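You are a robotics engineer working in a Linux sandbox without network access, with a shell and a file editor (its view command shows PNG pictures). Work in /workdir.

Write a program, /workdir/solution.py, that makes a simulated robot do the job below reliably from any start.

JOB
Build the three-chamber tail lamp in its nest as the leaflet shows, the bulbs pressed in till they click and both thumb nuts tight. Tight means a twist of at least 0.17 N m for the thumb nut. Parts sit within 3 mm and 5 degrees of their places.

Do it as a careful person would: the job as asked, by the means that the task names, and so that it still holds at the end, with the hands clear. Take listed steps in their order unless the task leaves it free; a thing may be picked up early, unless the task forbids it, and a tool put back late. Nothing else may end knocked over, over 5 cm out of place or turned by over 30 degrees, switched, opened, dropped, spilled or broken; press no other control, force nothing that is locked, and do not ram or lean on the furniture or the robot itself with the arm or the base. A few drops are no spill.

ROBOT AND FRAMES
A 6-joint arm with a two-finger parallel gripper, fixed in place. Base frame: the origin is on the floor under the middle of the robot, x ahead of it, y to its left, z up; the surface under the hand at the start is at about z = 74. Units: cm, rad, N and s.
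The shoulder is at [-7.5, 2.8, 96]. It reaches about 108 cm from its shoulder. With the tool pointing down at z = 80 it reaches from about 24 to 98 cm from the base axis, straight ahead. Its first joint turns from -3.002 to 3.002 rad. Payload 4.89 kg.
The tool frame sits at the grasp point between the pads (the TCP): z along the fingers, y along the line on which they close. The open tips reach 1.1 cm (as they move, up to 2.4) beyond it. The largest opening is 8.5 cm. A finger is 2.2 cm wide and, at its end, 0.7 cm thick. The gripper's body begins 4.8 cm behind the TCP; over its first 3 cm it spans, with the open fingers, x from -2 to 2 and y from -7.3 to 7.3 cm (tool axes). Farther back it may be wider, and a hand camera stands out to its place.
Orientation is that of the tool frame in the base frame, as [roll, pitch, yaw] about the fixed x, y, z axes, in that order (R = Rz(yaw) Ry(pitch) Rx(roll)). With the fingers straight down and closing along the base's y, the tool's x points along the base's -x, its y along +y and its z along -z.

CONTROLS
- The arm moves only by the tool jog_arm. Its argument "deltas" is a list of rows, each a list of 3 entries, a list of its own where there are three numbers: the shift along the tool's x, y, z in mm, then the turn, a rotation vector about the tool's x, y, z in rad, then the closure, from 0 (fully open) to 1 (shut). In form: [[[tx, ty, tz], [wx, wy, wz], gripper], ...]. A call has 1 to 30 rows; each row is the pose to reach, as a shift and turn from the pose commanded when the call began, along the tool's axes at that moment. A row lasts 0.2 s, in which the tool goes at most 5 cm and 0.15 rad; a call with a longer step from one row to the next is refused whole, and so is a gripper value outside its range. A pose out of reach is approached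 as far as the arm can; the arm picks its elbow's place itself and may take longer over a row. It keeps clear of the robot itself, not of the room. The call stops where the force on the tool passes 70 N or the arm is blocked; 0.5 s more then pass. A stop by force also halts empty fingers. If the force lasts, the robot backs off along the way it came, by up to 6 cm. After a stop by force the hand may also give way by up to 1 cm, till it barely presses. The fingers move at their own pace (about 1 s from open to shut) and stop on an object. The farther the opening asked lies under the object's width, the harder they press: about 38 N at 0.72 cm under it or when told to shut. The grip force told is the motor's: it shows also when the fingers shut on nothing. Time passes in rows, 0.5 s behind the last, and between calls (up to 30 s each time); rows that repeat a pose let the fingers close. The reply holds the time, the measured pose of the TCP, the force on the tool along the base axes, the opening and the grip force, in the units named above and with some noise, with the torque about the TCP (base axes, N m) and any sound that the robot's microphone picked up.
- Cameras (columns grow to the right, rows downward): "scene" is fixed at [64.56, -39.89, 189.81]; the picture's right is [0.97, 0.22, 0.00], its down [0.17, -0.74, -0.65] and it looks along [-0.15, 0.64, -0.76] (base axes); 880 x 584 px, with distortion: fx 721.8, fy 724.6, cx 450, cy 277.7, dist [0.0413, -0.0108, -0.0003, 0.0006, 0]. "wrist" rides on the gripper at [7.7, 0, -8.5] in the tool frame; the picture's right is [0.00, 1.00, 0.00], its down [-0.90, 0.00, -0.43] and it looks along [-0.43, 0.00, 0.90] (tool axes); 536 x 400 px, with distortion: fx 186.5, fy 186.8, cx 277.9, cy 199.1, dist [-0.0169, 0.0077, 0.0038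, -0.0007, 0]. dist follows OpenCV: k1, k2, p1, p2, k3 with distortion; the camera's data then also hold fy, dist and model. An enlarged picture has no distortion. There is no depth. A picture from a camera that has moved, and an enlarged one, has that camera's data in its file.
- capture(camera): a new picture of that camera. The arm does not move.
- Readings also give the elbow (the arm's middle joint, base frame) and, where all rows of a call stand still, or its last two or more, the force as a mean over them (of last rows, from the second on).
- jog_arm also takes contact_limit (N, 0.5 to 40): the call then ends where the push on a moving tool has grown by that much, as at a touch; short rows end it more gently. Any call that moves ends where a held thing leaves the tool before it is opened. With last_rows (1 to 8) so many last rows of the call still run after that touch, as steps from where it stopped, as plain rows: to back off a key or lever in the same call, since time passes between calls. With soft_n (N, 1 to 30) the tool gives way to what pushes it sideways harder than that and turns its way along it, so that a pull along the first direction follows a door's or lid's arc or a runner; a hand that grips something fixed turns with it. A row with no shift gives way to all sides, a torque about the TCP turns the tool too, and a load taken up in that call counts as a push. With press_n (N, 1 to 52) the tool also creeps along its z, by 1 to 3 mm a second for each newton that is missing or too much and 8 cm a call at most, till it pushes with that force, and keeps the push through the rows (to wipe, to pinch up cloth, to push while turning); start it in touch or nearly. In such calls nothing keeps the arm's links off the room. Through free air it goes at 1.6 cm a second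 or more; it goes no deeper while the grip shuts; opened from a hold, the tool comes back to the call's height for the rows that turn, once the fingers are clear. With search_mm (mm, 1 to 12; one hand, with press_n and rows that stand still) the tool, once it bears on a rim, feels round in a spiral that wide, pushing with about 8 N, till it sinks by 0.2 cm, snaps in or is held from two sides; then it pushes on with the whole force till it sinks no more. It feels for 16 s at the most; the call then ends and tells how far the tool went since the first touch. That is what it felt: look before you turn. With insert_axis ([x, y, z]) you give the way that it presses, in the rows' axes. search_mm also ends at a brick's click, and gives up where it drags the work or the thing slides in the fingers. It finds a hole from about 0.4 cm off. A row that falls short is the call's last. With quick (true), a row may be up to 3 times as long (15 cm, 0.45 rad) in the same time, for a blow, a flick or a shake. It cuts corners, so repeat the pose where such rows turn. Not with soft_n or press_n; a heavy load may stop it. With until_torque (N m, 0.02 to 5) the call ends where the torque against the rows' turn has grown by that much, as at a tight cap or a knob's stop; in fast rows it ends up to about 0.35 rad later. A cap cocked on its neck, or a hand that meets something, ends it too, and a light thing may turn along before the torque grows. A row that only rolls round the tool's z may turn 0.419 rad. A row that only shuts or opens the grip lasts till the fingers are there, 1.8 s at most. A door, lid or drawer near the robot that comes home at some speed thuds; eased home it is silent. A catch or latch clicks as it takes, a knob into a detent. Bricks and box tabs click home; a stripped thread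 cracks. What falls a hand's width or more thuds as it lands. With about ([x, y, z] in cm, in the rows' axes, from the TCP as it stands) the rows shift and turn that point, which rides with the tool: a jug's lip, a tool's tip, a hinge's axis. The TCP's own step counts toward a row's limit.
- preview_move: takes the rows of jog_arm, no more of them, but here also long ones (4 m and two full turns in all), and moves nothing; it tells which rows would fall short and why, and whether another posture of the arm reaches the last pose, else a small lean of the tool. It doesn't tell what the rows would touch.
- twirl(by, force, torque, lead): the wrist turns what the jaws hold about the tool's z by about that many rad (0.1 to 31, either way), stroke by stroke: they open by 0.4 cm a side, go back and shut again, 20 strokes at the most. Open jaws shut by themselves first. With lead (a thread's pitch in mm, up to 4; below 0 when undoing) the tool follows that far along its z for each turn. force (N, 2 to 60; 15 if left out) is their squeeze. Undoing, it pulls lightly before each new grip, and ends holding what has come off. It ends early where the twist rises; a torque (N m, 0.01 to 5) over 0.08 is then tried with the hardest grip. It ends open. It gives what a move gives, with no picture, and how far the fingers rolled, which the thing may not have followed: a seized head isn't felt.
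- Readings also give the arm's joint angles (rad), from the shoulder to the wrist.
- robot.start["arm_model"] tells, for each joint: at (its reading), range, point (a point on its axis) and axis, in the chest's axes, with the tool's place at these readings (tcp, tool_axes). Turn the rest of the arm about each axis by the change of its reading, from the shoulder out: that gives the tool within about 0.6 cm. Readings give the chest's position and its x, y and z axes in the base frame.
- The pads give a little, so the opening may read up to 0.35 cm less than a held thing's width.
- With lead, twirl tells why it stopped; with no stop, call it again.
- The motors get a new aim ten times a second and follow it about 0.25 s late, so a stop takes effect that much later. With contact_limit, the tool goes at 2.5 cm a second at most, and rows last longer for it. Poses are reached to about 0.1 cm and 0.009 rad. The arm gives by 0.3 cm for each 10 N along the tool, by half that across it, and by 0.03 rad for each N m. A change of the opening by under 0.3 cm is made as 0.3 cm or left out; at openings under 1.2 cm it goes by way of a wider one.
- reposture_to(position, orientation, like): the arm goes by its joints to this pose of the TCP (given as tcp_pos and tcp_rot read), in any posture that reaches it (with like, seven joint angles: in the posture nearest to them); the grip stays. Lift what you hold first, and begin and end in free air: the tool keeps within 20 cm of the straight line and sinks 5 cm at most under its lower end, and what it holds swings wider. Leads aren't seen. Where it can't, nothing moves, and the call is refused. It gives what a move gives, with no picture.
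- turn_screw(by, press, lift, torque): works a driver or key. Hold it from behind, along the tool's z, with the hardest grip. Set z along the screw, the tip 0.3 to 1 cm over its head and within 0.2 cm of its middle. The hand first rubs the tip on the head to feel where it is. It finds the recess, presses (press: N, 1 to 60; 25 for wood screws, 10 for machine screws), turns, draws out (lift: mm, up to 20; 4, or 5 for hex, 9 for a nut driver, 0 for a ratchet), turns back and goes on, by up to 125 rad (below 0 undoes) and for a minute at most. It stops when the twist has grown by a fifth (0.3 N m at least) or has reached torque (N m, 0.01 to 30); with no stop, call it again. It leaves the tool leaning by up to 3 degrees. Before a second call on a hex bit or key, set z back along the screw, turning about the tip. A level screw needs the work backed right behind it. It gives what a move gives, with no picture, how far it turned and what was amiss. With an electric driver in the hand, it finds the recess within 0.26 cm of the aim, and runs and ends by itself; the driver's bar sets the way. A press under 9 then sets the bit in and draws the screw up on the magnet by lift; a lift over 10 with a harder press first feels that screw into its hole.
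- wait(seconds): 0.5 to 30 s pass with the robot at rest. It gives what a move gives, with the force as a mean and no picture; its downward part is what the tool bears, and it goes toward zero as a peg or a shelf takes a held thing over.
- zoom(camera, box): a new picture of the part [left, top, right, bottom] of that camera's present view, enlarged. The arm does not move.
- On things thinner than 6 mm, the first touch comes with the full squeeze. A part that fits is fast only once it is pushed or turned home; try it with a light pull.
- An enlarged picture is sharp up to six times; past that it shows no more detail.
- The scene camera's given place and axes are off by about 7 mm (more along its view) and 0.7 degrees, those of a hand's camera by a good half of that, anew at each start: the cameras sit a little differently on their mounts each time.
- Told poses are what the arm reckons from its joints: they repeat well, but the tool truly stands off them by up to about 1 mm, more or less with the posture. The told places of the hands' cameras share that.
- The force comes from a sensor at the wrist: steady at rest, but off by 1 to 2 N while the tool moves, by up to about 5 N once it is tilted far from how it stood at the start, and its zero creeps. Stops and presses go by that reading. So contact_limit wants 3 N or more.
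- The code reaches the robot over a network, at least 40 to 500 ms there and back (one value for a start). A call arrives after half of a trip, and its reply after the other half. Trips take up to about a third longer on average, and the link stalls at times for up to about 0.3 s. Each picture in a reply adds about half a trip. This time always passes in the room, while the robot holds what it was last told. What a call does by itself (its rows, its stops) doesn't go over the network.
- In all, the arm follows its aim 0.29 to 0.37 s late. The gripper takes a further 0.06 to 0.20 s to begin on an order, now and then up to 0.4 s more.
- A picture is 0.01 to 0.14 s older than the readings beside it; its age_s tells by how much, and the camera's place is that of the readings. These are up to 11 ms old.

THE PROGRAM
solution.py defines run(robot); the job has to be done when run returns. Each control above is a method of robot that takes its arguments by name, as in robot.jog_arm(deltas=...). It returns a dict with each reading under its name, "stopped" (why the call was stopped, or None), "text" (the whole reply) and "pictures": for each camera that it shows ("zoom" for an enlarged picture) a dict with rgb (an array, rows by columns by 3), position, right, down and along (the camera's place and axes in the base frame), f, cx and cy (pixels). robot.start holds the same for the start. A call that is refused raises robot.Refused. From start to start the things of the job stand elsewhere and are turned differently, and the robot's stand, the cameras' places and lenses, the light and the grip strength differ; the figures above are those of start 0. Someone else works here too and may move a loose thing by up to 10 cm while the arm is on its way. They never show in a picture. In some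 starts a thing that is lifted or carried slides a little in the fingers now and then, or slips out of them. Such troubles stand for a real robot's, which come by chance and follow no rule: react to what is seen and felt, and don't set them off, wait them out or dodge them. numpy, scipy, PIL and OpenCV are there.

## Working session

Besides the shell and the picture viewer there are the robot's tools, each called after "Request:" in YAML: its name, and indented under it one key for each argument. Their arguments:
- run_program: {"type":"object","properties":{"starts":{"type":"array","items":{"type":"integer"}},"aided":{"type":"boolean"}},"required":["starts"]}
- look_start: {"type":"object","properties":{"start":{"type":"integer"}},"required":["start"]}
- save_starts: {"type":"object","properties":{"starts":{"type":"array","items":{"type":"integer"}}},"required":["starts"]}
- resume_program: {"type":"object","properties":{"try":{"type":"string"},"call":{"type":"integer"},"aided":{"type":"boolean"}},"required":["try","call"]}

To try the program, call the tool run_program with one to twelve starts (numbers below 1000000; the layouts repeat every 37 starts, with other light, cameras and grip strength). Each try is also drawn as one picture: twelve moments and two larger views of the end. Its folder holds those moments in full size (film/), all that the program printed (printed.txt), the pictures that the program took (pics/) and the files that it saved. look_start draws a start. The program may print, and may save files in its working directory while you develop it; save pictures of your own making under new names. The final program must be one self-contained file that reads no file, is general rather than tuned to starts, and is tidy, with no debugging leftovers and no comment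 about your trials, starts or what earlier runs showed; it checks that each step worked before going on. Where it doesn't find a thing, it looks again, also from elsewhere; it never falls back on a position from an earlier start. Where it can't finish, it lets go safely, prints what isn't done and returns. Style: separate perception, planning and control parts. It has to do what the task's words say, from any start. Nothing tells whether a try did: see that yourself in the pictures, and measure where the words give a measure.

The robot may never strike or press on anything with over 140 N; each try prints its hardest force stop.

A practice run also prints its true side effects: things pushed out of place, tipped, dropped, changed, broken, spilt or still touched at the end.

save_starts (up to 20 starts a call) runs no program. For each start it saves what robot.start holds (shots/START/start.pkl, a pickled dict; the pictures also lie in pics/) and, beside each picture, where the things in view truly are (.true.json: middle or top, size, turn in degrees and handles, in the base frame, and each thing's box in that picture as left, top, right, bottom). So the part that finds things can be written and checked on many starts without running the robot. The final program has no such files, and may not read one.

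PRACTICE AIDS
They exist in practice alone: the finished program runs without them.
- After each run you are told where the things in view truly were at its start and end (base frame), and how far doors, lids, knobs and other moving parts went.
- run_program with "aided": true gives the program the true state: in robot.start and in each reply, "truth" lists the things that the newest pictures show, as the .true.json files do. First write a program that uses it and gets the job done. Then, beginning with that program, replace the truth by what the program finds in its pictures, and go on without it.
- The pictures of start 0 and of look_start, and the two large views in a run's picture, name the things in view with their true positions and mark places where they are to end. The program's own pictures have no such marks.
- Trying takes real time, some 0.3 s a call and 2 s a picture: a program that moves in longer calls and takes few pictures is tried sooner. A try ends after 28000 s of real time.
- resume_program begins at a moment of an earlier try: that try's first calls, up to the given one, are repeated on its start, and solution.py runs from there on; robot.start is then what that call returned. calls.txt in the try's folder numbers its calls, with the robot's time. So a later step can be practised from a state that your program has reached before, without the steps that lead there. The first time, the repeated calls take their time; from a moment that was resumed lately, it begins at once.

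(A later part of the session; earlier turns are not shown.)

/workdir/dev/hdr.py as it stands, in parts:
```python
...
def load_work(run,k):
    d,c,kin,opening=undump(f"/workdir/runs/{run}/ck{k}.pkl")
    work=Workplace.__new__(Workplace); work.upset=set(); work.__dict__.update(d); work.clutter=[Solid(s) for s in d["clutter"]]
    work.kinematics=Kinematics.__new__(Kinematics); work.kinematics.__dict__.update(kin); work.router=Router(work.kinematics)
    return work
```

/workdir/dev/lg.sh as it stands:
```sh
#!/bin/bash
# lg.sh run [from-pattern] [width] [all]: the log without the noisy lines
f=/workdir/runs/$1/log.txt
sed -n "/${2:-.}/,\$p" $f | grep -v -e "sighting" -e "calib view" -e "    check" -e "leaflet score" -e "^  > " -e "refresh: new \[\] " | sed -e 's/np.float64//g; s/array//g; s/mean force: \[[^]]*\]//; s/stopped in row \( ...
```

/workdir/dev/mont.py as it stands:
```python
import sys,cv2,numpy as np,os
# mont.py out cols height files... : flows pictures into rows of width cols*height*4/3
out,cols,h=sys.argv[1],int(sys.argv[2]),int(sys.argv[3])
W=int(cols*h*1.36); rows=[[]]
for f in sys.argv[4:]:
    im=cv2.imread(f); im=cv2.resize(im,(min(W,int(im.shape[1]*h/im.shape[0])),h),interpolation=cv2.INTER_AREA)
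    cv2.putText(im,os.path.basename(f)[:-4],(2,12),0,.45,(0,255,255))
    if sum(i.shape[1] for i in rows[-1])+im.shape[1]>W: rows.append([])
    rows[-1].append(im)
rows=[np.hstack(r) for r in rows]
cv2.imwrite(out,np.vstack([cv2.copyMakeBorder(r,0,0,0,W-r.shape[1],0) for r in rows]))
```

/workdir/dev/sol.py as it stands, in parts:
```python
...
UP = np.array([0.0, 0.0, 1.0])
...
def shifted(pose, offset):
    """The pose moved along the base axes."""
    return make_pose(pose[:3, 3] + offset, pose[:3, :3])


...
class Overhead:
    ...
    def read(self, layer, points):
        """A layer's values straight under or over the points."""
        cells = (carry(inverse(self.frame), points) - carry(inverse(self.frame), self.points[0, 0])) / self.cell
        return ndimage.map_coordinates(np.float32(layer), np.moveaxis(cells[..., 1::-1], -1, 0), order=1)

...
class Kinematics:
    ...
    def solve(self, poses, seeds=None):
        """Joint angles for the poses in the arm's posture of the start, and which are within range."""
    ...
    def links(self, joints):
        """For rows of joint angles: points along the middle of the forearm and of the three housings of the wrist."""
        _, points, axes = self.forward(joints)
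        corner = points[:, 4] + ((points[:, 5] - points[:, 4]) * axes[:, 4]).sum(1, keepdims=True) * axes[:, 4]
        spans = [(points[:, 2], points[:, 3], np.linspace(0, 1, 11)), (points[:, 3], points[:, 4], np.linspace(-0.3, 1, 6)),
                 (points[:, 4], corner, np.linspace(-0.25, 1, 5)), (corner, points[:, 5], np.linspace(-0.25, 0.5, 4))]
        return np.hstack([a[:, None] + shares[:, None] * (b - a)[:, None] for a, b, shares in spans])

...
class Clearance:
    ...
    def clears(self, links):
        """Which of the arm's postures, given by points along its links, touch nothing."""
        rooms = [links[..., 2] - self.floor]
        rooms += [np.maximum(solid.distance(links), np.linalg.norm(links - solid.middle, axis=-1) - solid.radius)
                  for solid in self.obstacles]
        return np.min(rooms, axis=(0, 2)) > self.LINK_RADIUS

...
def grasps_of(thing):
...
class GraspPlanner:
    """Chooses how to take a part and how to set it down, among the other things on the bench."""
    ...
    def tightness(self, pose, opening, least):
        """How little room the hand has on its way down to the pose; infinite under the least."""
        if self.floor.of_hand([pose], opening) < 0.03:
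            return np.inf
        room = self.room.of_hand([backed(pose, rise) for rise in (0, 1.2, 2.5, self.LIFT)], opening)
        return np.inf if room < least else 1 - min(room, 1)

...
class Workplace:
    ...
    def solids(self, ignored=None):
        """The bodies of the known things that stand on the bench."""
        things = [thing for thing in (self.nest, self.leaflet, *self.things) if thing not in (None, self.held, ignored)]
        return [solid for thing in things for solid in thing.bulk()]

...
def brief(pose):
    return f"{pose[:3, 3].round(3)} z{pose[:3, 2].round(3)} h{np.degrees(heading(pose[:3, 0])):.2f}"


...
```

```bash
cd /workdir && ls runs/030_start15/ov0[01]*; python3 dev/mont.py dev/v.png 1 400 runs/030_start15/ov006* runs/030_start15/ov011* runs/030_start15/ov012*; cat dev/hdr.py dev/t10.py
```

```text
runs/030_start15/ov001_locate_reflector.jpg
runs/030_start15/ov002_pre_reflector.jpg
runs/030_start15/ov003_held_reflector.jpg
runs/030_start15/ov004_held_reflector.jpg
runs/030_start15/ov005_sits.jpg
runs/030_start15/ov006_locate_orange_bulb.jpg
runs/030_start15/ov007_locate_orange_bulb.jpg
runs/030_start15/ov008_locate_orange_bulb.jpg
runs/030_start15/ov009_locate_orange_bulb.jpg
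runs/030_start15/ov010_locate_orange_bulb.jpg
runs/030_start15/ov011_locate_orange_bulb.jpg
runs/030_start15/ov012_pre_orange_bulb.jpg
runs/030_start15/ov013_held_orange_bulb.jpg
runs/030_start15/ov014_held_orange_bulb.jpg
runs/030_start15/ov015_locate_orange_bulb.jpg
runs/030_start15/ov016_pre_orange_bulb.jpg
runs/030_start15/ov017_held_orange_bulb.jpg
runs/030_start15/ov018_held_orange_bulb.jpg
runs/030_start15/ov019_locate_clear_bulb.jpg
import importlib.util, os, pickle, glob
spec=importlib.util.spec_from_file_location("sol","/workdir/dev/sol.py"); sol=importlib.util.module_from_spec(spec); sys.modules["sol"]=sol; spec.loader.exec_module(sol)
globals().update({k:v for k,v in sol.__dict__.items() if not k.startswith("__")})
def load_work(run,k):
    d,c,kin,opening=undump(f"/workdir/runs/{run}/ck{k}.pkl")
    work=Workplace.__new__(Workplace); work.upset=set(); work.__dict__.update(d); work.clutter=[Solid(s) for s in d["clutter"]]
    work.kinematics=Kinematics.__new__(Kinematics); work.kinematics.__dict__.update(kin); work.router=Router(work.kinematics)
    return work
import sys,time; sys.path.insert(0,'/workdir/dev')
exec(open('/workdir/dev/hdr.py').read())
work=load_work(sys.argv[1],5)
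rng=np.random.default_rng(1)
for kind,slope,h in (("nut",0,1.135),("nut",-np.pi/2,1.7),("lens",-0.13,2.55),("lens",-np.pi/2,3.6),("lens",1.2,1.0),("bulb",1.5,2.2),("gasket",np.pi/2,0)):
  for rep in range(3):
    p=work.on_nest(rng.uniform(-25,25),rng.uniform(-18,-10),-1+h)[:3,3]
    th=Thing(kind,make_pose(p,rot_z(rng.uniform(0,6.28))@rot_y(np.pi/2-slope)))
    targets=seat_poses(kind,work.on_nest(11.8 if kind=="nut" else 0,0,SEAT_HEIGHTS[kind]))
    t=time.time(); out=[]
    for i in range(5):
        pl=GraspPlanner(work.kinematics,work.obstacles(),work.table_z)
        g=pl.direct(th,targets) or pl.any_grasp(th)
        if g is None: out.append("NOGRASP"); break
        hold=inverse(g.pose)@th.pose
        out.append("g(lean %.2f slant %.2f c%.1f %s)"%(angle_between(g.pose[:3,2],-UP),angle_between(g.pose[:3,2],-th.pose[:3,2]),g.cost,"F"*bool(g.final)))
        if g.final and pl.landing(kind,hold,g.width,targets)[0] is not None: break
        spots = work.mat_points * (1, 1, 0) + UP * work.table_z
        easy = work.kinematics.points[0] + 62 * work.kinematics.outward(th.position)
        spots = sorted(spots, key=lambda spot: flat_distance(spot, easy) + 0.3 * flat_distance(spot, th.position))
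        pose=pl.parking(kind,hold,g.width,spots,targets)
        if pose is None: out.append("NOPARK"); break
        th.pose=pose; out.append("z%.2f"%pose[2,2])
    print(kind,round(slope,2),*out,"%.1fs"%(time.time()-t),flush=True)
```

View /workdir/dev/v.png

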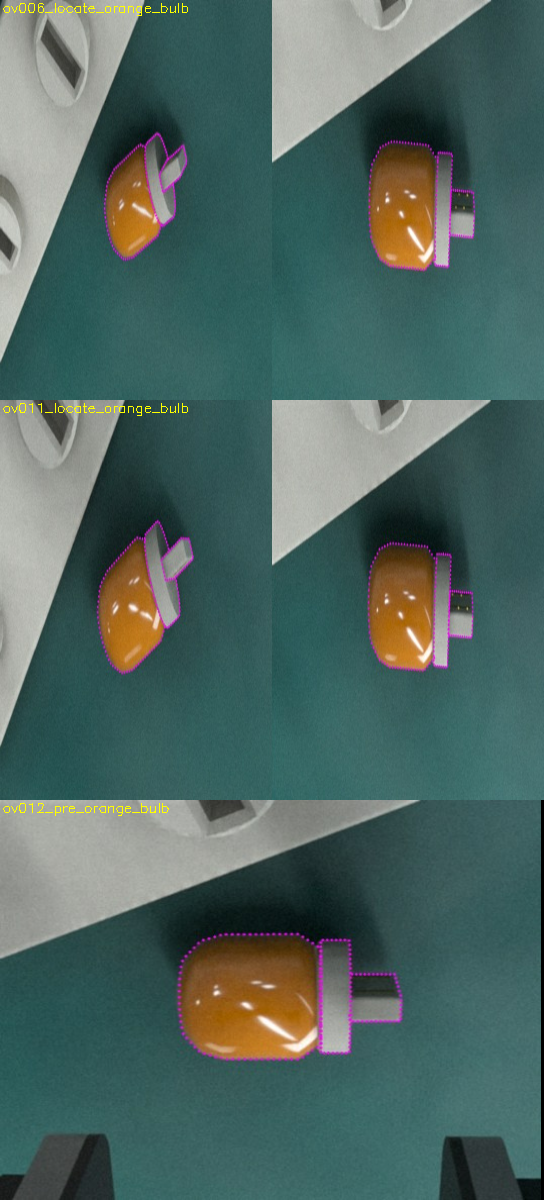

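```bash
cd /workdir && cat src/d_plan.py
```

```text
# ======================================================================================
# Planning: kinematics, clearance and routes
# ======================================================================================

class Kinematics:
    """The arm's six turning joints, from the model that the robot gives at its start."""
    ELBOW_BEND = 0.3
    LIMIT_MARGIN = 0.06

    def __init__(self, start):
        model = start["arm_model"]
        self.moving = [i for i, axis in enumerate(model["axis"]) if np.linalg.norm(axis) > 0.5]
        self.home = np.array(model["at"])[self.moving]
        self.points = np.array(model["point"])[self.moving] + start["chest position"]
        self.axes = unit(np.array(model["axis"])[self.moving])
        self.limits = np.array(model["range"])[self.moving] + [self.LIMIT_MARGIN, -self.LIMIT_MARGIN]
        self.limits[2, 0] = self.ELBOW_BEND
        self.tool = make_pose(start["tcp_pos"], Rotation.from_euler("xyz", start["tcp_rot"]).as_matrix())

    def forward(self, joints):
        """For rows of joint angles: the tool's poses, and each joint's point and axis."""
        motion = np.tile(np.eye(4), (len(joints), 1, 1))
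        points, axes = [], []
        for point, axis, angles in zip(self.points, self.axes, (joints - self.home).T):
            points.append(motion[:, :3, :3] @ point + motion[:, :3, 3])
            axes.append(motion[:, :3, :3] @ axis)
            step = np.tile(np.eye(4), (len(joints), 1, 1))
            step[:, :3, :3] = turn(angles[:, None] * axis)
            step[:, :3, 3] = point - step[:, :3, :3] @ point
            motion = motion @ step
        return motion @ self.tool, np.stack(points, 1), np.stack(axes, 1)

    def solve(self, poses, seeds=None):
        """Joint angles for the poses in the arm's posture of the start, and which are within range."""
        poses = np.array(poses)
        if seeds is None:
            seeds = np.tile(self.home, (len(poses), 1))
            offsets = poses[:, :3, 3] - self.points[0]
            seeds[:, 0] += wrap(np.arctan2(offsets[:, 1], offsets[:, 0]) - heading(self.tool[:3, 3] - self.points[0]))
            left = turn_vector(self.forward(seeds)[0][:, :3, :3].transpose(0, 2, 1) @ poses[:, :3, :3])
            seeds[:, 5] += left[:, 2]
        joints = np.array(seeds)
        for _ in range(30):
            reached, points, axes = self.forward(joints)
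            error = np.c_[poses[:, :3, 3] - reached[:, :3, 3],
                          30 * turn_vector(poses[:, :3, :3] @ reached[:, :3, :3].transpose(0, 2, 1))]
            if np.abs(error).max() < 0.01:
                break
            rates = np.concatenate([np.cross(axes, reached[:, None, :3, 3] - points), 30 * axes], 2)
            step = np.linalg.solve(rates @ rates.transpose(0, 2, 1) + 0.5 * np.eye(6), rates @ error[..., None])[..., 0]
            joints += step / np.maximum(1, np.abs(step).max(1, keepdims=True) / 0.4)
            joints[:, 2] = np.maximum(joints[:, 2], 0.1)
        joints[:, 5] = wrap(joints[:, 5])
        within = ((joints > self.limits[:, 0]) & (joints < self.limits[:, 1])).all(1)
        return joints, within & (np.abs(error).max(1) < 0.05) & (np.abs(np.sin(joints[:, 4])) > 0.35)

    def links(self, joints):
        """For rows of joint angles: points along the middle of the forearm and of the three housings of the wrist."""
        _, points, axes = self.forward(joints)
        corner = points[:, 4] + ((points[:, 5] - points[:, 4]) * axes[:, 4]).sum(1, keepdims=True) * axes[:, 4]
        spans = [(points[:, 2], points[:, 3], np.linspace(0, 1, 11)), (points[:, 3], points[:, 4], np.linspace(-0.3, 1, 6)),
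                 (points[:, 4], corner, np.linspace(-0.25, 1, 5)), (corner, points[:, 5], np.linspace(-0.25, 0.5, 4))]
        return np.hstack([a[:, None] + shares[:, None] * (b - a)[:, None] for a, b, shares in spans])

    def reaches(self, poses):
        return self.solve(poses)[1]

    def outward(self, point):
        """The level direction from the arm's first axis to the point."""
        return level(heading(point - self.points[0]))


def surface_points(solid, spacing):
    points = []
    for a, b, c in solid.corners[ConvexHull(solid.corners).simplices]:
        count = int(np.ceil(max(np.linalg.norm(b - a), np.linalg.norm(c - a), np.linalg.norm(c - b)) / spacing))
        shares = np.array([(i, j) for i in range(count + 1) for j in range(count + 1 - i)]) / count
        points.append(a + shares @ np.array([b - a, c - a]))
    points = np.vstack([solid.corners] + points)
    return points[np.unique(np.round(points / spacing * 1.5), axis=0, return_index=True)[1]]


class Clearance:
    """Tells how much room the hand, and what it holds, has among the obstacles."""
    SPACINGS = (0.4, 0.6, 1.0) * 2 + (1.3,) * 4
    MARGINS = (0.0, 0.03, 0.25) * 2 + (0.5,) * 4
    LINK_RADIUS = 6.8
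    hands = {}

    def __init__(self, obstacles, floor=TABLE_Z):
        self.obstacles, self.floor = obstacles, floor

    @classmethod
    def hand(cls, opening):
        """Points on the hand, each with the margin that it needs."""
        key = round(opening, 1)
        if key not in cls.hands:
            clouds = [surface_points(solid, spacing) for solid, spacing in zip(hand_solids(key), cls.SPACINGS)]
            margins = np.repeat(cls.MARGINS, [len(cloud) for cloud in clouds])
            cls.hands[key] = np.c_[np.vstack(clouds), margins]
        return cls.hands[key]

    def of_points(self, points, margins=0.0, enough=3.0):
        margins = np.broadcast_to(margins, len(points))
        room = min(enough, (points[:, 2] - margins).min() - self.floor)
        for solid in self.obstacles:
            near = np.linalg.norm(points - solid.middle, axis=1) - margins < solid.radius + room
            if near.any():
                room = min(room, (solid.distance(points[near]) - margins[near]).min())
        return room

    def clears(self, links):
        """Which of the arm's postures, given by points along its links, touch nothing."""
        rooms = [links[..., 2] - self.floor]
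        rooms += [np.maximum(solid.distance(links), np.linalg.norm(links - solid.middle, axis=-1) - solid.radius)
                  for solid in self.obstacles]
        return np.min(rooms, axis=(0, 2)) > self.LINK_RADIUS

    def of_hand(self, poses, opening, load=None):
        """The least room over the poses; load is a cloud of points in the tool's frame."""
        cloud = self.hand(opening)
        if load is not None:
            cloud = np.vstack([cloud, np.c_[load, np.zeros(len(load))]])
        return min(self.of_points(carry(pose, cloud[:, :3]), cloud[:, 3]) for pose in poses)


def straight(start, end, count):
    """count poses on the straight way from start (left out) to end."""
    rotation = turn_vector(start[:3, :3].T @ end[:3, :3])
    return [make_pose(start[:3, 3] + (end[:3, 3] - start[:3, 3]) * share, start[:3, :3] @ turn(rotation * share))
            for share in np.arange(1, count + 1) / count]


class Router:
    """Finds ways through free air, as poses one control row apart."""
    STEP, TURN_STEP = 3.5, 0.135
    LOOSE_THING_HEIGHT = 4.6

    def __init__(self, kinematics):
        self.kinematics = kinematics

    def leg(self, start, end, clearance):
        """A straight move that starts and ends gently; the tool turns as its joints allow. None if the arm cannot."""
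        ends, within = self.kinematics.solve([start, end])
        if not within[1]:
            return None
        shift = end[:3, 3] - start[:3, 3]
        shares = np.linspace(0, 1, 41)
        for_turn = self.kinematics.forward(ends[0] + shares[:, None] * (ends[1] - ends[0]))[0][:, :3, :3]
        rate = np.linalg.norm(turn_vector(for_turn[:-1].transpose(0, 2, 1) @ for_turn[1:]), axis=1).max() * 40
        count = int(np.ceil(max(np.linalg.norm(shift) / self.STEP, rate / self.TURN_STEP, 0.5))) + 1
        speeds = np.r_[0.5, np.ones(count - 2), 0.5]
        shares = np.cumsum(speeds) / speeds.sum()
        seeds = ends[0] + shares[:, None] * (ends[1] - ends[0])
        poses = self.kinematics.forward(seeds)[0]
        poses[:, :3, 3] = start[:3, 3] + shares[:, None] * shift
        poses[-1] = end
        joints, within = self.kinematics.solve(poses, seeds)
        clear = clearance.clears(self.kinematics.links(joints))
        within = (within | (shares < 0.3)) & (clear | (np.cumsum(clear) == 0) & (shift[2] > 0))
        return list(poses) if within.all() and np.abs(joints - seeds)[:, 5].max() < 1 else None

    def route(self, start, goal, clearance, opening, load=None):
        """The lowest clear way: up, across and down, if need be by a point nearer to the arm's foot."""
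        ends = clearance.of_hand([start], opening, load), clearance.of_hand([goal], opening, load)
        far = flat_distance(start[:3, 3], goal[:3, 3]) > 8
        cruise = Clearance(clearance.obstacles, clearance.floor + (self.LOOSE_THING_HEIGHT if far else 0))
        low = min(start[2, 3], goal[2, 3])
        for inward, rise in itertools.product((0, 12, 25), (0, 1.5, 3, 5, 8, 12, 18, 28)):
            first, last = (shifted(pose, UP * max(0, low + rise - pose[2, 3])) for pose in (start, goal))
            stations = [first, last]
            if inward:
                halfway = self.kinematics.forward(self.kinematics.solve(stations)[0].mean(0)[None])[0][0]
                middle = (first[:3, 3] + last[:3, 3]) / 2
                stations.insert(1, make_pose(middle - inward * self.kinematics.outward(middle), halfway[:3, :3]))
            legs = [(start, first, clearance, ends[0] - 0.1), (last, goal, clearance, ends[1] - 0.1)]
            legs[1:1] = [(a, b, cruise, 0.8) for a, b in zip(stations, stations[1:])]
            way = []
            for a, b, checker, needed in legs:
                if np.allclose(a, b):
                    continue
                poses = self.leg(a, b, clearance)
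                if poses is None or checker.of_hand(poses, opening, load) < min(needed, 0.8):
                    break
                way += poses + [b]
            else:
                return way or [goal]
        return None


def hand_down(facing, lean=0.0, roll=0.0):
    """The tool's axes with its camera looking towards facing; lean swings the fingers that way too."""
    return rot_z(facing) @ rot_y(-lean) @ rot_x(roll) @ np.diag([-1.0, 1.0, -1.0])


def viewpoint(point, distance, facing, slant, row_angle=0.3):
    """The tool's pose that sets the camera at this distance from the point, slant off the vertical.

    The point then shows row_angle over the picture's middle, clear of the fingers.
    """
    axes = hand_down(facing, slant + row_angle - angle_between(CAMERA_IN_TOOL[:3, 2], UP))
    eye = point + distance * (np.cos(slant) * UP - np.sin(slant) * level(facing))
    return make_pose(eye - axes @ CAMERA_IN_TOOL[:3, 3], axes)
```

```bash
cd /workdir && cat > dev/t14.py <<'E'
import sys,time; sys.path.insert(0,'/workdir/dev')
exec(open('/workdir/dev/hdr.py').read())
work=load_work("030_start15",1)
th=[t for t in work.things if t.colour=="orange" and t.kind=="bulb"][0]
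print(brief(th.pose), work.kinematics.points[0], work.table_z)
pl=GraspPlanner(work.kinematics,work.solids(th),work.table_z)
gs=grasps_of(th)
poses=[g.pose for g in gs]
j,w=work.kinematics.solve(poses); j2,w2=work.kinematics.solve([shifted(p,UP*4.5) for p in poses])
l=work.kinematics.links(j)
for g,a,b,c,d,jj in zip(gs,w,w2,pl.room.clears(l),pl.floor.clears(l),j):
    print(g.final, round(g.cost,2), g.pose[:3,2].round(2), a,b,c,d, pl.tightness(g.pose,g.opening,0.12), jj.round(2))
E
python3 dev/t14.py | cut -c1-170
```

```text
[15.683 94.889 75.126] z[ 0.91   0.413 -0.036] h118.91 [ 6.01 -0.02 95.98] 74.15881771881108
False 1.05 [ 0.79  0.36 -0.5 ] True True True True inf [ 1.55  1.47  0.58  2.69  2.47 -2.34]
False 1.05 [ 0.79  0.36 -0.5 ] True True True True inf [1.55 1.46 0.59 2.7  2.46 0.8 ]
False 0.79 [ 0.64  0.29 -0.71] True True True True inf [ 1.5   1.35  0.63  2.42  2.24 -2.22]
False 0.79 [ 0.64  0.29 -0.71] True True True True inf [1.5  1.35 0.64 2.43 2.24 0.92]
False 0.52 [ 0.46  0.21 -0.87] True True True True inf [ 1.45  1.33  0.52  2.15  2.01 -2.18]
False 0.52 [ 0.46  0.21 -0.87] True True True True inf [1.45 1.33 0.53 2.15 2.01 0.96]
False 0.26 [ 0.24  0.11 -0.97] False False True True inf [ 1.39  1.45  0.19  1.78  1.79 -2.19]
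False 0.26 [ 0.24  0.11 -0.97] False False True True inf [1.39 1.44 0.21 1.8  1.78 0.95]
False 0.0 [ 0.  0. -1.] False False False False inf [ 1.33  1.62  0.1   1.32  1.57 -2.24]
False 0.0 [ 0.  0. -1.] False False False False inf [1.33 1.67 0.1  1.27 1.57 0.9 ]
False 0.26 [-0.24 -0.11 -0.97] False False True False inf [ 1.27  1.5   1.94 -1.63  1.37 -2.31]
False 0.26 [-0.24 -0.11 -0.97] False False True False inf [ 1.27  1.48  1.93 -1.67  1.37  0.83]
False 0.52 [-0.46 -0.21 -0.87] False False True True inf [ 1.23  1.12  0.82 -4.43  1.21 -2.41]
False 0.52 [-0.46 -0.21 -0.87] False False True True inf [ 1.23  1.12  0.82 -4.44  1.2   0.73]
True 0.42 [-0.59 -0.27 -0.77] False False True True inf [ 1.2   1.26  0.55 -4.76  1.1   0.65]
True 0.24 [-0.64 -0.29 -0.71] False False True True inf [ 1.19  1.23  0.62 -4.75  1.06  0.6 ]
False 0.79 [-0.64 -0.29 -0.71] False False True True inf [ 1.19  1.23  0.62 -4.75  1.06 -2.54]
False 0.79 [-0.64 -0.29 -0.71] False False True True inf [ 1.19  1.23  0.62 -4.75  1.06  0.6 ]
True 0.07 [-0.7  -0.32 -0.64] False False True True inf [ 1.18  1.43  0.22 -5.08  1.02  0.55]
True 0.11 [-0.75 -0.34 -0.57] False False True True inf [ 1.17  1.41  0.27 -5.1   0.98  0.5 ]
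True 0.28 [-0.79 -0.36 -0.5 ] False False True True inf [ 1.16  1.41  0.31 -5.13  0.95  0.45]
False 1.05 [-0.79 -0.36 -0.5 ] False False True True inf [ 1.16  1.4   0.32 -5.13  0.94 -2.7 ]
False 1.05 [-0.79 -0.36 -0.5 ] False False True True inf [ 1.16  1.41  0.31 -5.13  0.95  0.45]
False 1.3 [ 0.79  0.36 -0.5 ] True True True True inf [ 1.55  1.47  0.58  2.69  2.47 -2.34]
False 1.3 [ 0.79  0.36 -0.5 ] True True True True inf [1.55 1.46 0.59 2.7  2.46 0.8 ]
False 1.04 [ 0.64  0.29 -0.71] True True True True inf [ 1.5   1.35  0.63  2.42  2.24 -2.22]
False 1.04 [ 0.64  0.29 -0.71] True True True True inf [1.5  1.35 0.64 2.43 2.24 0.92]
False 0.77 [ 0.46  0.21 -0.87] True True True True inf [ 1.45  1.33  0.52  2.15  2.01 -2.18]
False 0.77 [ 0.46  0.21 -0.87] True True True True inf [1.45 1.33 0.53 2.15 2.01 0.96]
False 0.51 [ 0.24  0.11 -0.97] False False True True inf [ 1.39  1.45  0.19  1.78  1.79 -2.19]
False 0.51 [ 0.24  0.11 -0.97] False False True True inf [1.39 1.44 0.21 1.8  1.78 0.95]
False 0.25 [ 0.  0. -1.] False False False False inf [ 1.33  1.62  0.1   1.32  1.57 -2.24]
False 0.25 [ 0.  0. -1.] False False False False inf [1.33 1.67 0.1  1.27 1.57 0.9 ]
False 0.51 [-0.24 -0.11 -0.97] False False True False inf [ 1.27  1.5   1.94 -1.63  1.37 -2.31]
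False 0.51 [-0.24 -0.11 -0.97] False False True False inf [ 1.27  1.48  1.93 -1.67  1.37  0.83]
False 0.77 [-0.46 -0.21 -0.87] False False True True inf [ 1.23  1.12  0.82 -4.43  1.21 -2.41]
False 0.77 [-0.46 -0.21 -0.87] False False True True inf [ 1.23  1.12  0.82 -4.44  1.2   0.73]
True 0.67 [-0.59 -0.27 -0.77] False False True True inf [ 1.2   1.26  0.55 -4.76  1.1   0.65]
True 0.49 [-0.64 -0.29 -0.71] False False True True inf [ 1.19  1.23  0.62 -4.75  1.06  0.6 ]
False 1.04 [-0.64 -0.29 -0.71] False False True True inf [ 1.19  1.23  0.62 -4.75  1.06 -2.54]
False 1.04 [-0.64 -0.29 -0.71] False False True True inf [ 1.19  1.23  0.62 -4.75  1.06  0.6 ]
True 0.32 [-0.7  -0.32 -0.64] False False True True inf [ 1.18  1.43  0.22 -5.08  1.02  0.55]
True 0.36 [-0.75 -0.34 -0.57] False False True True inf [ 1.17  1.41  0.27 -5.1   0.98  0.5 ]
True 0.53 [-0.79 -0.36 -0.5 ] False False True True inf [ 1.16  1.41  0.31 -5.13  0.95  0.45]
False 1.3 [-0.79 -0.36 -0.5 ] False False True True inf [ 1.16  1.4   0.32 -5.13  0.94 -2.7 ]
False 1.3 [-0.79 -0.36 -0.5 ] False False True True inf [ 1.16  1.41  0.31 -5.13  0.95  0.45]
False 5.4 [-0.03 -0.01 -1.  ] False False True True 0.598500290058638 [ 1.32  1.57  0.1   1.32  1.54 -0.67]
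False 5.4 [-0.03 -0.01 -1.  ] False False True True 0.598500290058638 [1.32 1.58 0.1  1.31 1.54 2.47]
False 5.7 [-0.15  0.25 -0.95] True True True True inf [ 1.27  1.27  0.58  2.05  1.35 -0.7 ]
False 5.7 [ 0.09 -0.28 -0.95] False False True True 0.494287545704438 [ 1.37  0.97  1.2  -3.98  1.72  2.53]
False 5.7 [ 0.09 -0.28 -0.95] False False True True 0.494287545704438 [ 1.37  0.96  1.21 -3.97  1.72 -0.61]
False 5.7 [-0.15  0.25 -0.95] True True True True inf [1.27 1.26 0.59 2.06 1.35 2.44]
False 6.0 [-0.26  0.5  -0.82] True True True True inf [ 1.21  1.17  0.93  2.53  1.14 -0.68]
False 6.0 [ 0.21 -0.53 -0.82] False False True True 0.31891973737117496 [ 1.41  1.42  0.17 -4.97  1.87  2.62]
False 6.0 [ 0.21 -0.53 -0.82] False False True True 0.31891973737117496 [ 1.41  1.42  0.18 -4.97  1.86 -0.52]
False 6.0 [-0.26  0.5  -0.82] True True True True inf [1.21 1.17 0.94 2.54 1.14 2.47]
False 5.65 [-0.03 -0.01 -1.  ] False False True True 0.5152476595514699 [ 1.32  1.57  0.1   1.32  1.54 -0.67]
False 5.65 [-0.03 -0.01 -1.  ] False False True True 0.5152476595514699 [1.32 1.58 0.1  1.31 1.54 2.47]
False 5.95 [-0.15  0.25 -0.95] True True True True 0.8028655606009849 [ 1.27  1.27  0.58  2.05  1.35 -0.7 ]
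False 5.95 [ 0.09 -0.28 -0.95] False False True True 0.43237567093405715 [ 1.37  0.97  1.2  -3.98  1.72  2.53]
False 5.95 [ 0.09 -0.28 -0.95] False False True True 0.43237567093405715 [ 1.37  0.96  1.21 -3.97  1.72 -0.61]
False 5.95 [-0.15  0.25 -0.95] True True True True 0.8028655606009849 [1.27 1.26 0.59 2.06 1.35 2.44]
False 6.25 [-0.26  0.5  -0.82] True True True True inf [ 1.21  1.17  0.93  2.53  1.14 -0.68]
False 6.25 [ 0.21 -0.53 -0.82] False False True True 0.27735249189080946 [ 1.41  1.42  0.17 -4.97  1.87  2.62]
False 6.25 [ 0.21 -0.53 -0.82] False False True True 0.27735249189080946 [ 1.41  1.42  0.18 -4.97  1.86 -0.52]
False 6.25 [-0.26  0.5  -0.82] True True True True inf [1.21 1.17 0.94 2.54 1.14 2.47]
```

```bash
cd /workdir && dev/lg.sh 030_start17 "CHECKPOINT step 1" 250 | sed -n '14,62p'; echo; dev/lg.sh 030_start19 "CHECKPOINT step 1" 250 | head -48
```

```text
in hand orange bulb 0.82 
 TRUTH orange wedge bulb [34.3, 55.4, 77.6] yaw 155.0 tilt 92
 TRUTH orange wedge bulb [34.4, 55.5, 75.0] yaw 155.0 tilt 92
 #83 t152.1 jog_a19 {'cl': 4} [34.16, 55.19, 76.81] F [0.1, 1.0, -0.2] w 2.02 21.7
lowered to -0.041 force [ 0.1 1. -0.2] [-0.12, -0.01, 0.0]
located orange bulb [34.127 55.171 75.029] z[-0.501 -0.864 -0.048] h-36.45 0.8
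pick orange bulb [33.199 53.573 76.572] z[ 0.384 0.663 -0.643] h59.87 open 3.2 final True cost 0.09202509890228594
pre-grasp [34.131 55.218 75.021] z[-0.504 -0.862 -0.047] h-36.55 0.84 moved [ 0.004 0.047 -0.008]
 #96 t181.2 jog_a20 {'cl': 5} [33.26, 53.55, 76.59] F [-0.4, 0.4, 1.5] w 3.24 0.0
 TRUTH orange wedge bulb [34.4, 55.4, 79.5] yaw 158.0 tilt 94
 held steady 0.71 [-0.084 0.063 -0.001] [ 0.001 0.001 -0.009]
 held loose 0.72 [-0.059 0.069 -0.036] [ 0.007 0.03 -0.009]
in hand orange bulb 0.71 
 TRUTH orange wedge bulb [51.6, 53.0, 81.9] yaw -179.0 tilt 1
 held steady 0.68 [-0.002 0.007 0.002] [ 0. 0.002 -0.007]
 held loose 0.71 [ 0.019 0.01 -0.021] [-0.001 0.039 -0.008]
in hand orange bulb 0.68 
 TRUTH orange wedge bulb [51.6, 53.1, 81.4] yaw -180.0 tilt 1
 TRUTH orange wedge bulb [51.6, 53.1, 79.9] yaw -180.0 tilt 1
 TRUTH orange wedge bulb [51.6, 53.1, 79.5] yaw -179.0 tilt 1
 #108 t203.4 jog_a17 {'cl': 4} [49.98, 53.71, 81.66] F [-0.5, 1.1, 1.2] w 1.91 17.6 TOUCH
lowered to 0.703 force [-0.5 1.1 1.2] [-0.05, 0.02, -0.05]
 #109 t220.9 jog_a8 {'press_n': 4, 'search_mm': 3} [49.81, 53.54, 81.64] F [-0.1, 0.8, 3.7] w 1.91 17.6 the tool went since the first touch: [-0.16, -0.17, -0.01]
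searched 0.681 [-0.016 0.234]
SETBACK orange bulb at -6 cm it does not go into its seat
 TRUTH orange wedge bulb [51.4, 52.9, 84.8] yaw -180.0 tilt 1
 #110 t225.5 jog_a19 {'cl': 15} [49.78, 53.49, 86.91] F [0.5, 0.7, -0.2] w 1.91 17.1
 held steady 0.69 [-0.011 -0.003 -0. ] [ 0. 0.001 -0.007]
 held loose 0.7 [ 0.029 -0.004 -0.065] [-0. 0.021 -0.002]
in hand orange bulb 0.69 
 #115 t233.3 jog_a16 {'cl': 4} [49.92, 53.76, 81.64] F [0.3, 1.2, 0.4] w 1.91 16.9 TOUCH
lowered to 0.689 force [0.3 1.2 0.4] [-0.09, 0.02, -0.08]
 #116 t250.8 jog_a8 {'press_n': 4, 'search_mm': 3} [49.77, 53.99, 81.62] F [-0.3, -0.8, 4.0] w 1.91 17.3 the tool went since the first touch: [-0.16, 0.23, -0.02]
searched 0.67 [ 0.311 -0.033]
SETBACK orange bulb at -6 cm it does not go into its seat
 TRUTH orange wedge bulb [51.4, 53.3, 84.8] yaw 180.0 tilt 1
 #117 t255.6 jog_a20 {'cl': 15} [49.78, 53.96, 86.92] F [0.6, 0.8, -0.2] w 1.91 17.5
 TRUTH orange wedge bulb [56.5, 61.1, 78.8] yaw 180.0 tilt 1
 TRUTH orange wedge bulb [56.5, 61.1, 75.8] yaw 180.0 tilt 1
 #119 t263.3 jog_a21 {'cl': 4} [54.9, 61.74, 77.93] F [-0.2, 0.7, 0.1] w 1.91 17.2
 guess [56.489 61.261 76.303] z[-0.084 -0.373 0.924] h-160.53 support 0.84 misfit 0.05 gap 0.04
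 guess [56.47 61.291 76.327] z[-0.037 -0.46 0.887] h-129.33 support 0.79 misfit 0.05 gap 0.04
 guess [56.471 61.289 76.33 ] z[-0.038 -0.457 0.888] h-161.19 support 0.78 misfit 0.05 gap 0.14
 guess [56.498 61.249 76.268] z[-0.108 -0.314 0.943] h130.24 support 0.81 misfit 0.06 gap -0.00
 guess [56.47 61.291 76.329] z[-0.038 -0.465 0.885] h88.86 support 0.78 misfit 0.05 gap 0.04
 guess [56.502 61.232 76.27 ] z[-0.121 -0.296 0.947] h-73.34 support 0.83 misfit 0.06 gap -0.05
 guess [56.498 61.237 76.277] z[-0.111 -0.308 0.945] h172.40 support 0.82 misfit 0.06 gap 0.07
 guess [56.471 61.295 76.32 ] z[-0.035 -0.455 0.89 ] h153.50 support 0.77 misfit 0.05 gap 0.13
 guess [56.485 61.221 76.294] z[ 0.076 0.314 -0.946] h-150.67 support 0.59 misfit 0.07 gap 0.89

CHECKPOINT step 1 call 62
located orange bulb [40.669 78.755 75.015] z[-0.927 -0.369 -0.069] h-65.30 0.83
pick orange bulb [38.952 78.072 76.558] z[ 0.712 0.283 -0.643] h21.70 open 3.2 final True cost 0.13456703592820252
pre-grasp [40.652 78.771 75.023] z[-0.925 -0.376 -0.059] h-65.27 0.69 moved [-0.017 0.015 0.008]
 #72 t119.6 jog_a20 {'cl': 5} [38.88, 78.07, 76.52] F [0.0, -0.6, -0.1] w 3.2 0.1
 TRUTH orange wedge bulb [41.0, 78.9, 79.4] yaw 121.0 tilt 93
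 held steady 0.58 [-0.107 -0.044 -0.001] [-0. 0. 0.004]
 held loose 0.61 [-0.095 -0.05 -0.03 ] [-0.002 -0.059 0.01 ]
in hand orange bulb 0.58 
 TRUTH orange wedge bulb [51.5, 46.0, 81.4] yaw -76.0 tilt 3
 held steady 0.36 [-0.131 -0.01 -0.001] [-0. -0.001 0. ]
 held loose 0.76 [0.251 0.001 0.313] [-0.001 -0.004 -0.003]
in hand orange bulb 0.76 SLID
 TRUTH orange wedge bulb [51.6, 46.0, 79.9] yaw -76.0 tilt 2
 TRUTH orange wedge bulb [51.6, 45.9, 79.5] yaw -76.0 tilt 2
 #80 t136.6 jog_a18 {'cl': 4} [51.39, 44.24, 82.1] F [1.1, 0.0, 0.3] w 1.88 20.6 TOUCH
lowered to 0.793 force [1.1 0. 0.3] [-0.03, 0.09, 0.1]
 TRUTH orange wedge bulb [51.4, 45.6, 79.5] yaw -73.0 tilt 3
 #81 t153.9 jog_a8 {'press_n': 4, 'search_mm': 3} [51.3, 43.88, 82.11] F [2.9, -1.0, 5.7] w 1.88 20.1 the tool went since the first touch: [-0.11, -0.26, 0.0]
searched 0.813 [-0.126 0.339]
SETBACK orange bulb at -6 cm it does not go into its seat
 TRUTH orange wedge bulb [51.3, 45.6, 84.5] yaw -74.0 tilt 3
 #83 t159.3 jog_a18 {'cl': 15} [51.15, 43.97, 87.1] F [1.0, 0.2, -0.7] w 1.88 20.2
 TRUTH orange wedge bulb [51.6, 45.9, 81.8] yaw -75.0 tilt 3
 held steady 0.6 [ 0.021 0.025 -0. ] [-0.001 0.002 0.028]
 held loose 0.63 [ 0.048 0.023 -0.039] [-0.008 0.085 0.021]
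in hand orange bulb 0.6 
 #91 t170.1 jog_a17 {'cl': 4} [51.39, 44.21, 82.09] F [1.4, 0.2, 0.7] w 1.88 20.9 TOUCH
lowered to 0.768 force [1.4 0.2 0.7] [-0.01, 0.1, 0.13]
 #92 t187.4 jog_a8 {'press_n': 4, 'search_mm': 3} [51.55, 44.18, 82.08] F [1.0, 1.2, 3.0] w 1.88 20.0 the tool went since the first touch: [0.09, -0.04, 0.0]
searched 0.773 [-0.072 -0.021]
SETBACK orange bulb at -6 cm it does not go into its seat
 TRUTH orange wedge bulb [51.6, 45.8, 84.3] yaw -71.0 tilt 3
 #93 t191.7 jog_a18 {'cl': 15} [51.51, 44.15, 86.93] F [1.6, -0.3, -1.0] w 1.88 20.9
 TRUTH orange wedge bulb [44.2, 40.3, 78.7] yaw -71.0 tilt 3
 TRUTH orange wedge bulb [44.3, 40.2, 75.8] yaw -71.0 tilt 3
 #95 t199.2 jog_a22 {'cl': 4} [44.15, 38.56, 78.34] F [1.2, 0.7, 2.4] w 1.88 20.3
 TRUTH orange wedge bulb [44.0, 40.1, 75.8] yaw -71.0 tilt 8
 TRUTH orange wedge bulb [42.5, 38.4, 75.0] yaw -63.0 tilt 94
 guess [42.265 38.278 75.278] z[-0.091 0.014 -0.996] h70.86 support 0.38 misfit 0.11 gap -0.07
 guess [42.248 38.276 75.23 ] z[-0.072 0.016 -0.997] h109.60 support 0.39 misfit 0.11 gap -0.12
 guess [42.313 38.284 75.411] z[-0.113 0.041 -0.993] h-178.04 support 0.42 misfit 0.12 gap 0.05
 guess [42.263 38.274 75.281] z[-0.087 0.019 -0.996] h98.85 support 0.37 misfit 0.11 gap -0.07
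 guess [42.308 38.279 75.396] z[-0.123 0.003 -0.992] h140.98 support 0.39 misfit 0.12 gap 0.04
 guess [42.375 38.296 75.44 ] z[-0.058 0.021 -0.998] h-134.57 support 0.38 misfit 0.13 gap 0.09
 guess [42.247 38.282 75.251] z[-0.094 0.015 -0.995] h151.44 support 0.41 misfit 0.11 gap -0.11
 guess [42.21 38.253 75.389] z[-0.19 -0.009 -0.982] h64.52 support 0.37 misfit 0.11 gap 0.01
 guess [42.236 38.309 75.078] z[ 0.126 -0.035 0.991] h71.92 support 0.47 misfit 0.10 gap -1.16
```

```bash
cd /workdir && sed -n '/^# Measures/,$p' src/a_base.py | head -10; grep -n "" src/a_base.py | sed -n '130,320p'
```

```text
130:        return (enter < leave) & (enter < 1 - 0.03 / np.linalg.norm(rays, axis=1))
131:
132:
133:def box_corners(x, y, z):
134:    return np.array(list(itertools.product(x, y, z)), float)
135:
136:
137:def box(x, y, z):
138:    return Solid(box_corners(x, y, z))
139:
140:
141:def ring(radius, z, x=0.0, count=32):
142:    angle = np.arange(count) * 2 * np.pi / count
143:    return np.c_[x + radius * np.cos(angle), radius * np.sin(angle), np.full(count, z)]
144:
145:
146:def lathe(profile, x=0.0, count=32):
147:    """A round body from (height, radius) pairs."""
148:    return Solid(np.vstack([ring(radius, z, x, count) for z, radius in profile]))
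149:
150:
151:def slab(length, width, z, corner):
152:    """A plate with rounded corners."""
153:    centres = box_corners((corner - length / 2, length / 2 - corner), (corner - width / 2, width / 2 - corner), z)
154:    return Solid((centres[:, None] + ring(corner, 0, count=12)).reshape(-1, 3))
155:
156:
157:def circle_edge(radius, z, x=0.0, side=0, count=36):
158:    """Samples of a level circle: points, tangents, and the half that shows (1 far, -1 near, 0 both)."""
159:    points = ring(radius, z, x, count)
160:    return np.c_[points, np.cross(UP, ring(1, 0, count=count)), np.full(count, side)]
161:
162:
163:def line_edge(start, end, count):
164:    start, end = np.array(start, float), np.array(end, float)
165:    share = (np.arange(count)[:, None] + 0.75) / (count + 0.5)
166:    return np.c_[start + (end - start) * share, np.tile(unit(end - start), (count, 1)), np.zeros(count)]
167:
168:
169:def frame_edge(x, y, z, counts):
170:    corners = [(x[0], y[0], z), (x[1], y[0], z), (x[1], y[1], z), (x[0], y[1], z)]
171:    return np.vstack([line_edge(corners[i], corners[(i + 1) % 4], counts[i % 2]) for i in range(4)])
172:
173:
174:# ======================================================================================
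175:# Part models
176:# ======================================================================================
177:
178:TABLE_Z = 74.0
179:CHAMBERS = {"orange": -6.0, "red": 0.0, "white": 6.0}
180:STUDS = (-11.8, 11.8)
181:PLATES = ("reflector", "gasket", "bezel")
182:ROUND = ("lens", "nut")
183:# Heights over the nest's plate.
184:NEST_THICKNESS = 1.0
185:POCKET_FLOOR = 1.9
186:HOUSING_TOP = 2.2
187:SOCKET_TOP = 2.78
188:GASKET_TOP = 2.6
189:COLLAR_TOP = 2.9
190:BEZEL_TOP = 3.7
191:STUD_TOP = 4.9
192:# A bulb's origin is the middle of its glass; x runs along its blade's width, z to its dome.
193:BULB_SHOULDER = 1.4
194:BLADE_LENGTH = 0.8
195:BULB_CROWN = 1.3
196:LENS_HEIGHT = 3.6
197:FLANGE_WIDTH = 5.14
198:NUT_HEIGHT = 1.7
199:REST_HEIGHT = 1.4
200:THREAD_PITCH_MM = 1.0
201:
202:
203:@dataclass
204:class Shape:
205:    """What the camera can match (outlines of solids, drawn edges) and what the hand must avoid."""
206:    solids: list
207:    edges: np.ndarray = field(default_factory=lambda: np.zeros((0, 7)))
208:    bulk: list = None
209:
210:    def __post_init__(self):
211:        self.bulk = self.bulk or self.solids
212:        self.corners = np.vstack([solid.corners for solid in self.bulk])
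213:        self.radius = float(np.linalg.norm(self.corners, axis=1).max())
214:
215:
216:def holed_plate(thickness, big, small):
217:    holes = [(x, big, 40) for x in CHAMBERS.values()] + [(x, small, 14) for x in STUDS]
218:    edges = [circle_edge(r, thickness, x, -1, n) for x, r, n in holes]
219:    edges += [circle_edge(r, 0, x, 1, n) for x, r, n in holes[:3]]
220:    return Shape([slab(26, 5.6, (0, thickness), 0.6)], np.vstack(edges))
221:
222:
223:def nest_shape(bare):
224:    """The nest with the housing; the sockets and the pocket show only while it is bare."""
225:    solids = [box((-15.95, 15.95), (-5.13, 5.13), (-NEST_THICKNESS + 0.05, 0)),
226:              box((-13, 13), (-2.8, 2.8), (0, HOUSING_TOP - 0.03))]
227:    solids += [lathe([(COLLAR_TOP, 0.295), (STUD_TOP - 0.08, 0.295), (STUD_TOP, 0.24)], x, 16) for x in STUDS]
228:    blocks = [box((x - 1.3, x + 1.3), (side * 2.85, side * 3.65), (0, 1.4))
229:              for x in (-10.2, 0, 10.2) for side in (-1, 1)]
230:    blocks += [box((side * 13.05, side * 14.05), (-1.5, 1.5), (0, 1.4)) for side in (-1, 1)]
231:    collars = [lathe([(HOUSING_TOP, 0.6), (COLLAR_TOP, 0.6)], x, 12) for x in STUDS]
232:    sockets = [lathe([(POCKET_FLOOR, 1.0), (SOCKET_TOP - 0.1, 1.0), (SOCKET_TOP, 0.9)], x) for x in CHAMBERS.values()]
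233:    edges = [frame_edge((x - 2.2, x + 2.2), (-5.0, -4.0), 0.02, (4, 3)) for x in (-6, 0)]
234:    return Shape(solids + (sockets if bare else []), np.vstack(edges), solids + blocks + collars + sockets)
235:
236:
237:def leaflet_shape():
238:    """The stand of the leaflet; its origin is the middle of its front foot."""
239:    return Shape([Solid([(x, y, z) for x in (-21.2, 21.2) for y, z in ((0, 0), (14.7, 26.7), (20, 0))])])
240:
241:
242:SHAPES = {
243:    "nest": nest_shape(False),
244:    "bare nest": nest_shape(True),
245:    "leaflet": leaflet_shape(),
246:    "reflector": Shape([slab(16.4, 4.4, (0, 0.2), 0.4)]
247:                       + [lathe([(0.2, 1.85), (1.48, 1.85), (1.6, 1.75)], x) for x in CHAMBERS.values()]),
248:    "gasket": holed_plate(0.4, 1.97, 0.68),
249:    "bezel": holed_plate(0.8, 2.33, 0.36),
250:    "lens": Shape([lathe([(0, 2.57), (0.3, 2.57)], count=48),
251:                   lathe([(0.3, 2.25), (2.95, 2.22), (3.39, 1.9), (LENS_HEIGHT, 0.8)], count=48)],
252:                  np.vstack([circle_edge(2.225, 2.95, side=-1, count=60), circle_edge(1.905, 3.39, side=-1, count=60)])),
253:    "nut": Shape([lathe([(0, 0.78), (0.5, 0.78)]), lathe([(0.5, 1.135), (NUT_HEIGHT, 1.135)])],
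254:                 np.vstack([circle_edge(0.32, z, count=12) for z in (-0.01, NUT_HEIGHT + 0.01)])),
255:    "bulb": Shape([box((-0.69, 0.69), (-0.187, 0.187), (-BULB_SHOULDER - BLADE_LENGTH + 0.02, -BULB_SHOULDER)),
256:                   lathe([(-BULB_SHOULDER, 0.905), (-0.95, 0.905)], count=24),
257:                   lathe([(-0.95, 0.77), (-0.6, 1.0), (0.6, 1.0), (0.96, 0.9), (1.23, 0.63), (BULB_CROWN, 0.15)],
258:                         count=24)]),
259:    "rack": Shape([box((-7.5, 7.5), (-2, 2), (0, 1.17))]
260:                  + [lathe([(1.17, 1.0), (1.9, 1.0), (2.0, 0.9)], x, 24) for x in (-5, 0, 5)]),
261:}
262:
263:
264:@dataclass(eq=False)
265:class Thing:
266:    kind: str
267:    pose: np.ndarray
268:    colour: str = ""
269:    support: float = 0.0
270:    fitted: bool = False
271:
272:    @property
273:    def shape(self):
274:        return SHAPES[self.kind]
275:
276:    @property
277:    def position(self):
278:        return self.pose[:3, 3]
279:
280:    @property
281:    def name(self):
282:        return f"{self.colour} {self.kind}".strip()
283:
284:    def bulk(self):
285:        return [solid.at(self.pose) for solid in self.shape.bulk]
286:
287:
288:FULL_OPENING = 8.5
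289:PAD_HALF_WIDTH = 1.1
290:CAMERA_IN_TOOL = make_pose((7.7, 0, -8.5), np.c_[[0, 1, 0], [-0.9035, 0, -0.4286], [-0.4286, 0, 0.9035]])
291:
292:
293:def tip_reach(opening):
294:    """How far the fingertips stand beyond the TCP; they swing on links of 5.7 cm."""
295:    return float(np.sqrt(5.715 ** 2 - (3.76 - (FULL_OPENING - opening) / 2) ** 2) - 3.28)
296:
297:
298:def bearing_reach(opening):
299:    """The same for fingertips that bear on something."""
300:    return tip_reach(opening) - 0.09
301:
302:
303:def hand_solids(opening):
304:    """The fingers (pad, back and links of each), the palm, the body, the camera and the rear box."""
305:    tip, half = tip_reach(opening), opening / 2
306:    solids = []
307:    for side in (-1, 1):
308:        pad = box_corners((-PAD_HALF_WIDTH, PAD_HALF_WIDTH), (half, half + 0.72), (tip - 3.75, tip))
309:        back = np.vstack([box_corners((-0.8, 0.8), (half + 0.5, half + 0.75), (tip - 0.1,)),
310:                          box_corners((-0.8, 0.8), (half + 0.5, half + 1.4), (tip - 0.9, tip - 3.75))])
311:        links = np.vstack([box_corners((-1.5, 1.5), (half + 0.3, half + 2.6), (tip - 3.6,)),
312:                           box_corners((-2, 2), (half + 0.3, half + 3.0), (tip - 5.0,)),
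313:                           box_corners((-2, 2), (1.0, 6.2 + 0.13 * opening), (-7.0 + 0.2 * opening, -8.5))])
314:        solids += [Solid(corners * (1, side, 1)) for corners in (pad, back, links)]
315:    solids += [box((-2, 2), (-4, 4), (-9, -4.8)), lathe([(-8, 3.0), (-9.3, 3.9), (-19, 3.9)], count=12),
316:               box((-1.3, 1.3), (-1.3, 1.3), (-2.7, -0.1)).at(CAMERA_IN_TOOL),
317:               box((-5.5, -3.0), (-1.7, 1.7), (-12.2, -7.7))]
318:    return solids
319:
320:
```

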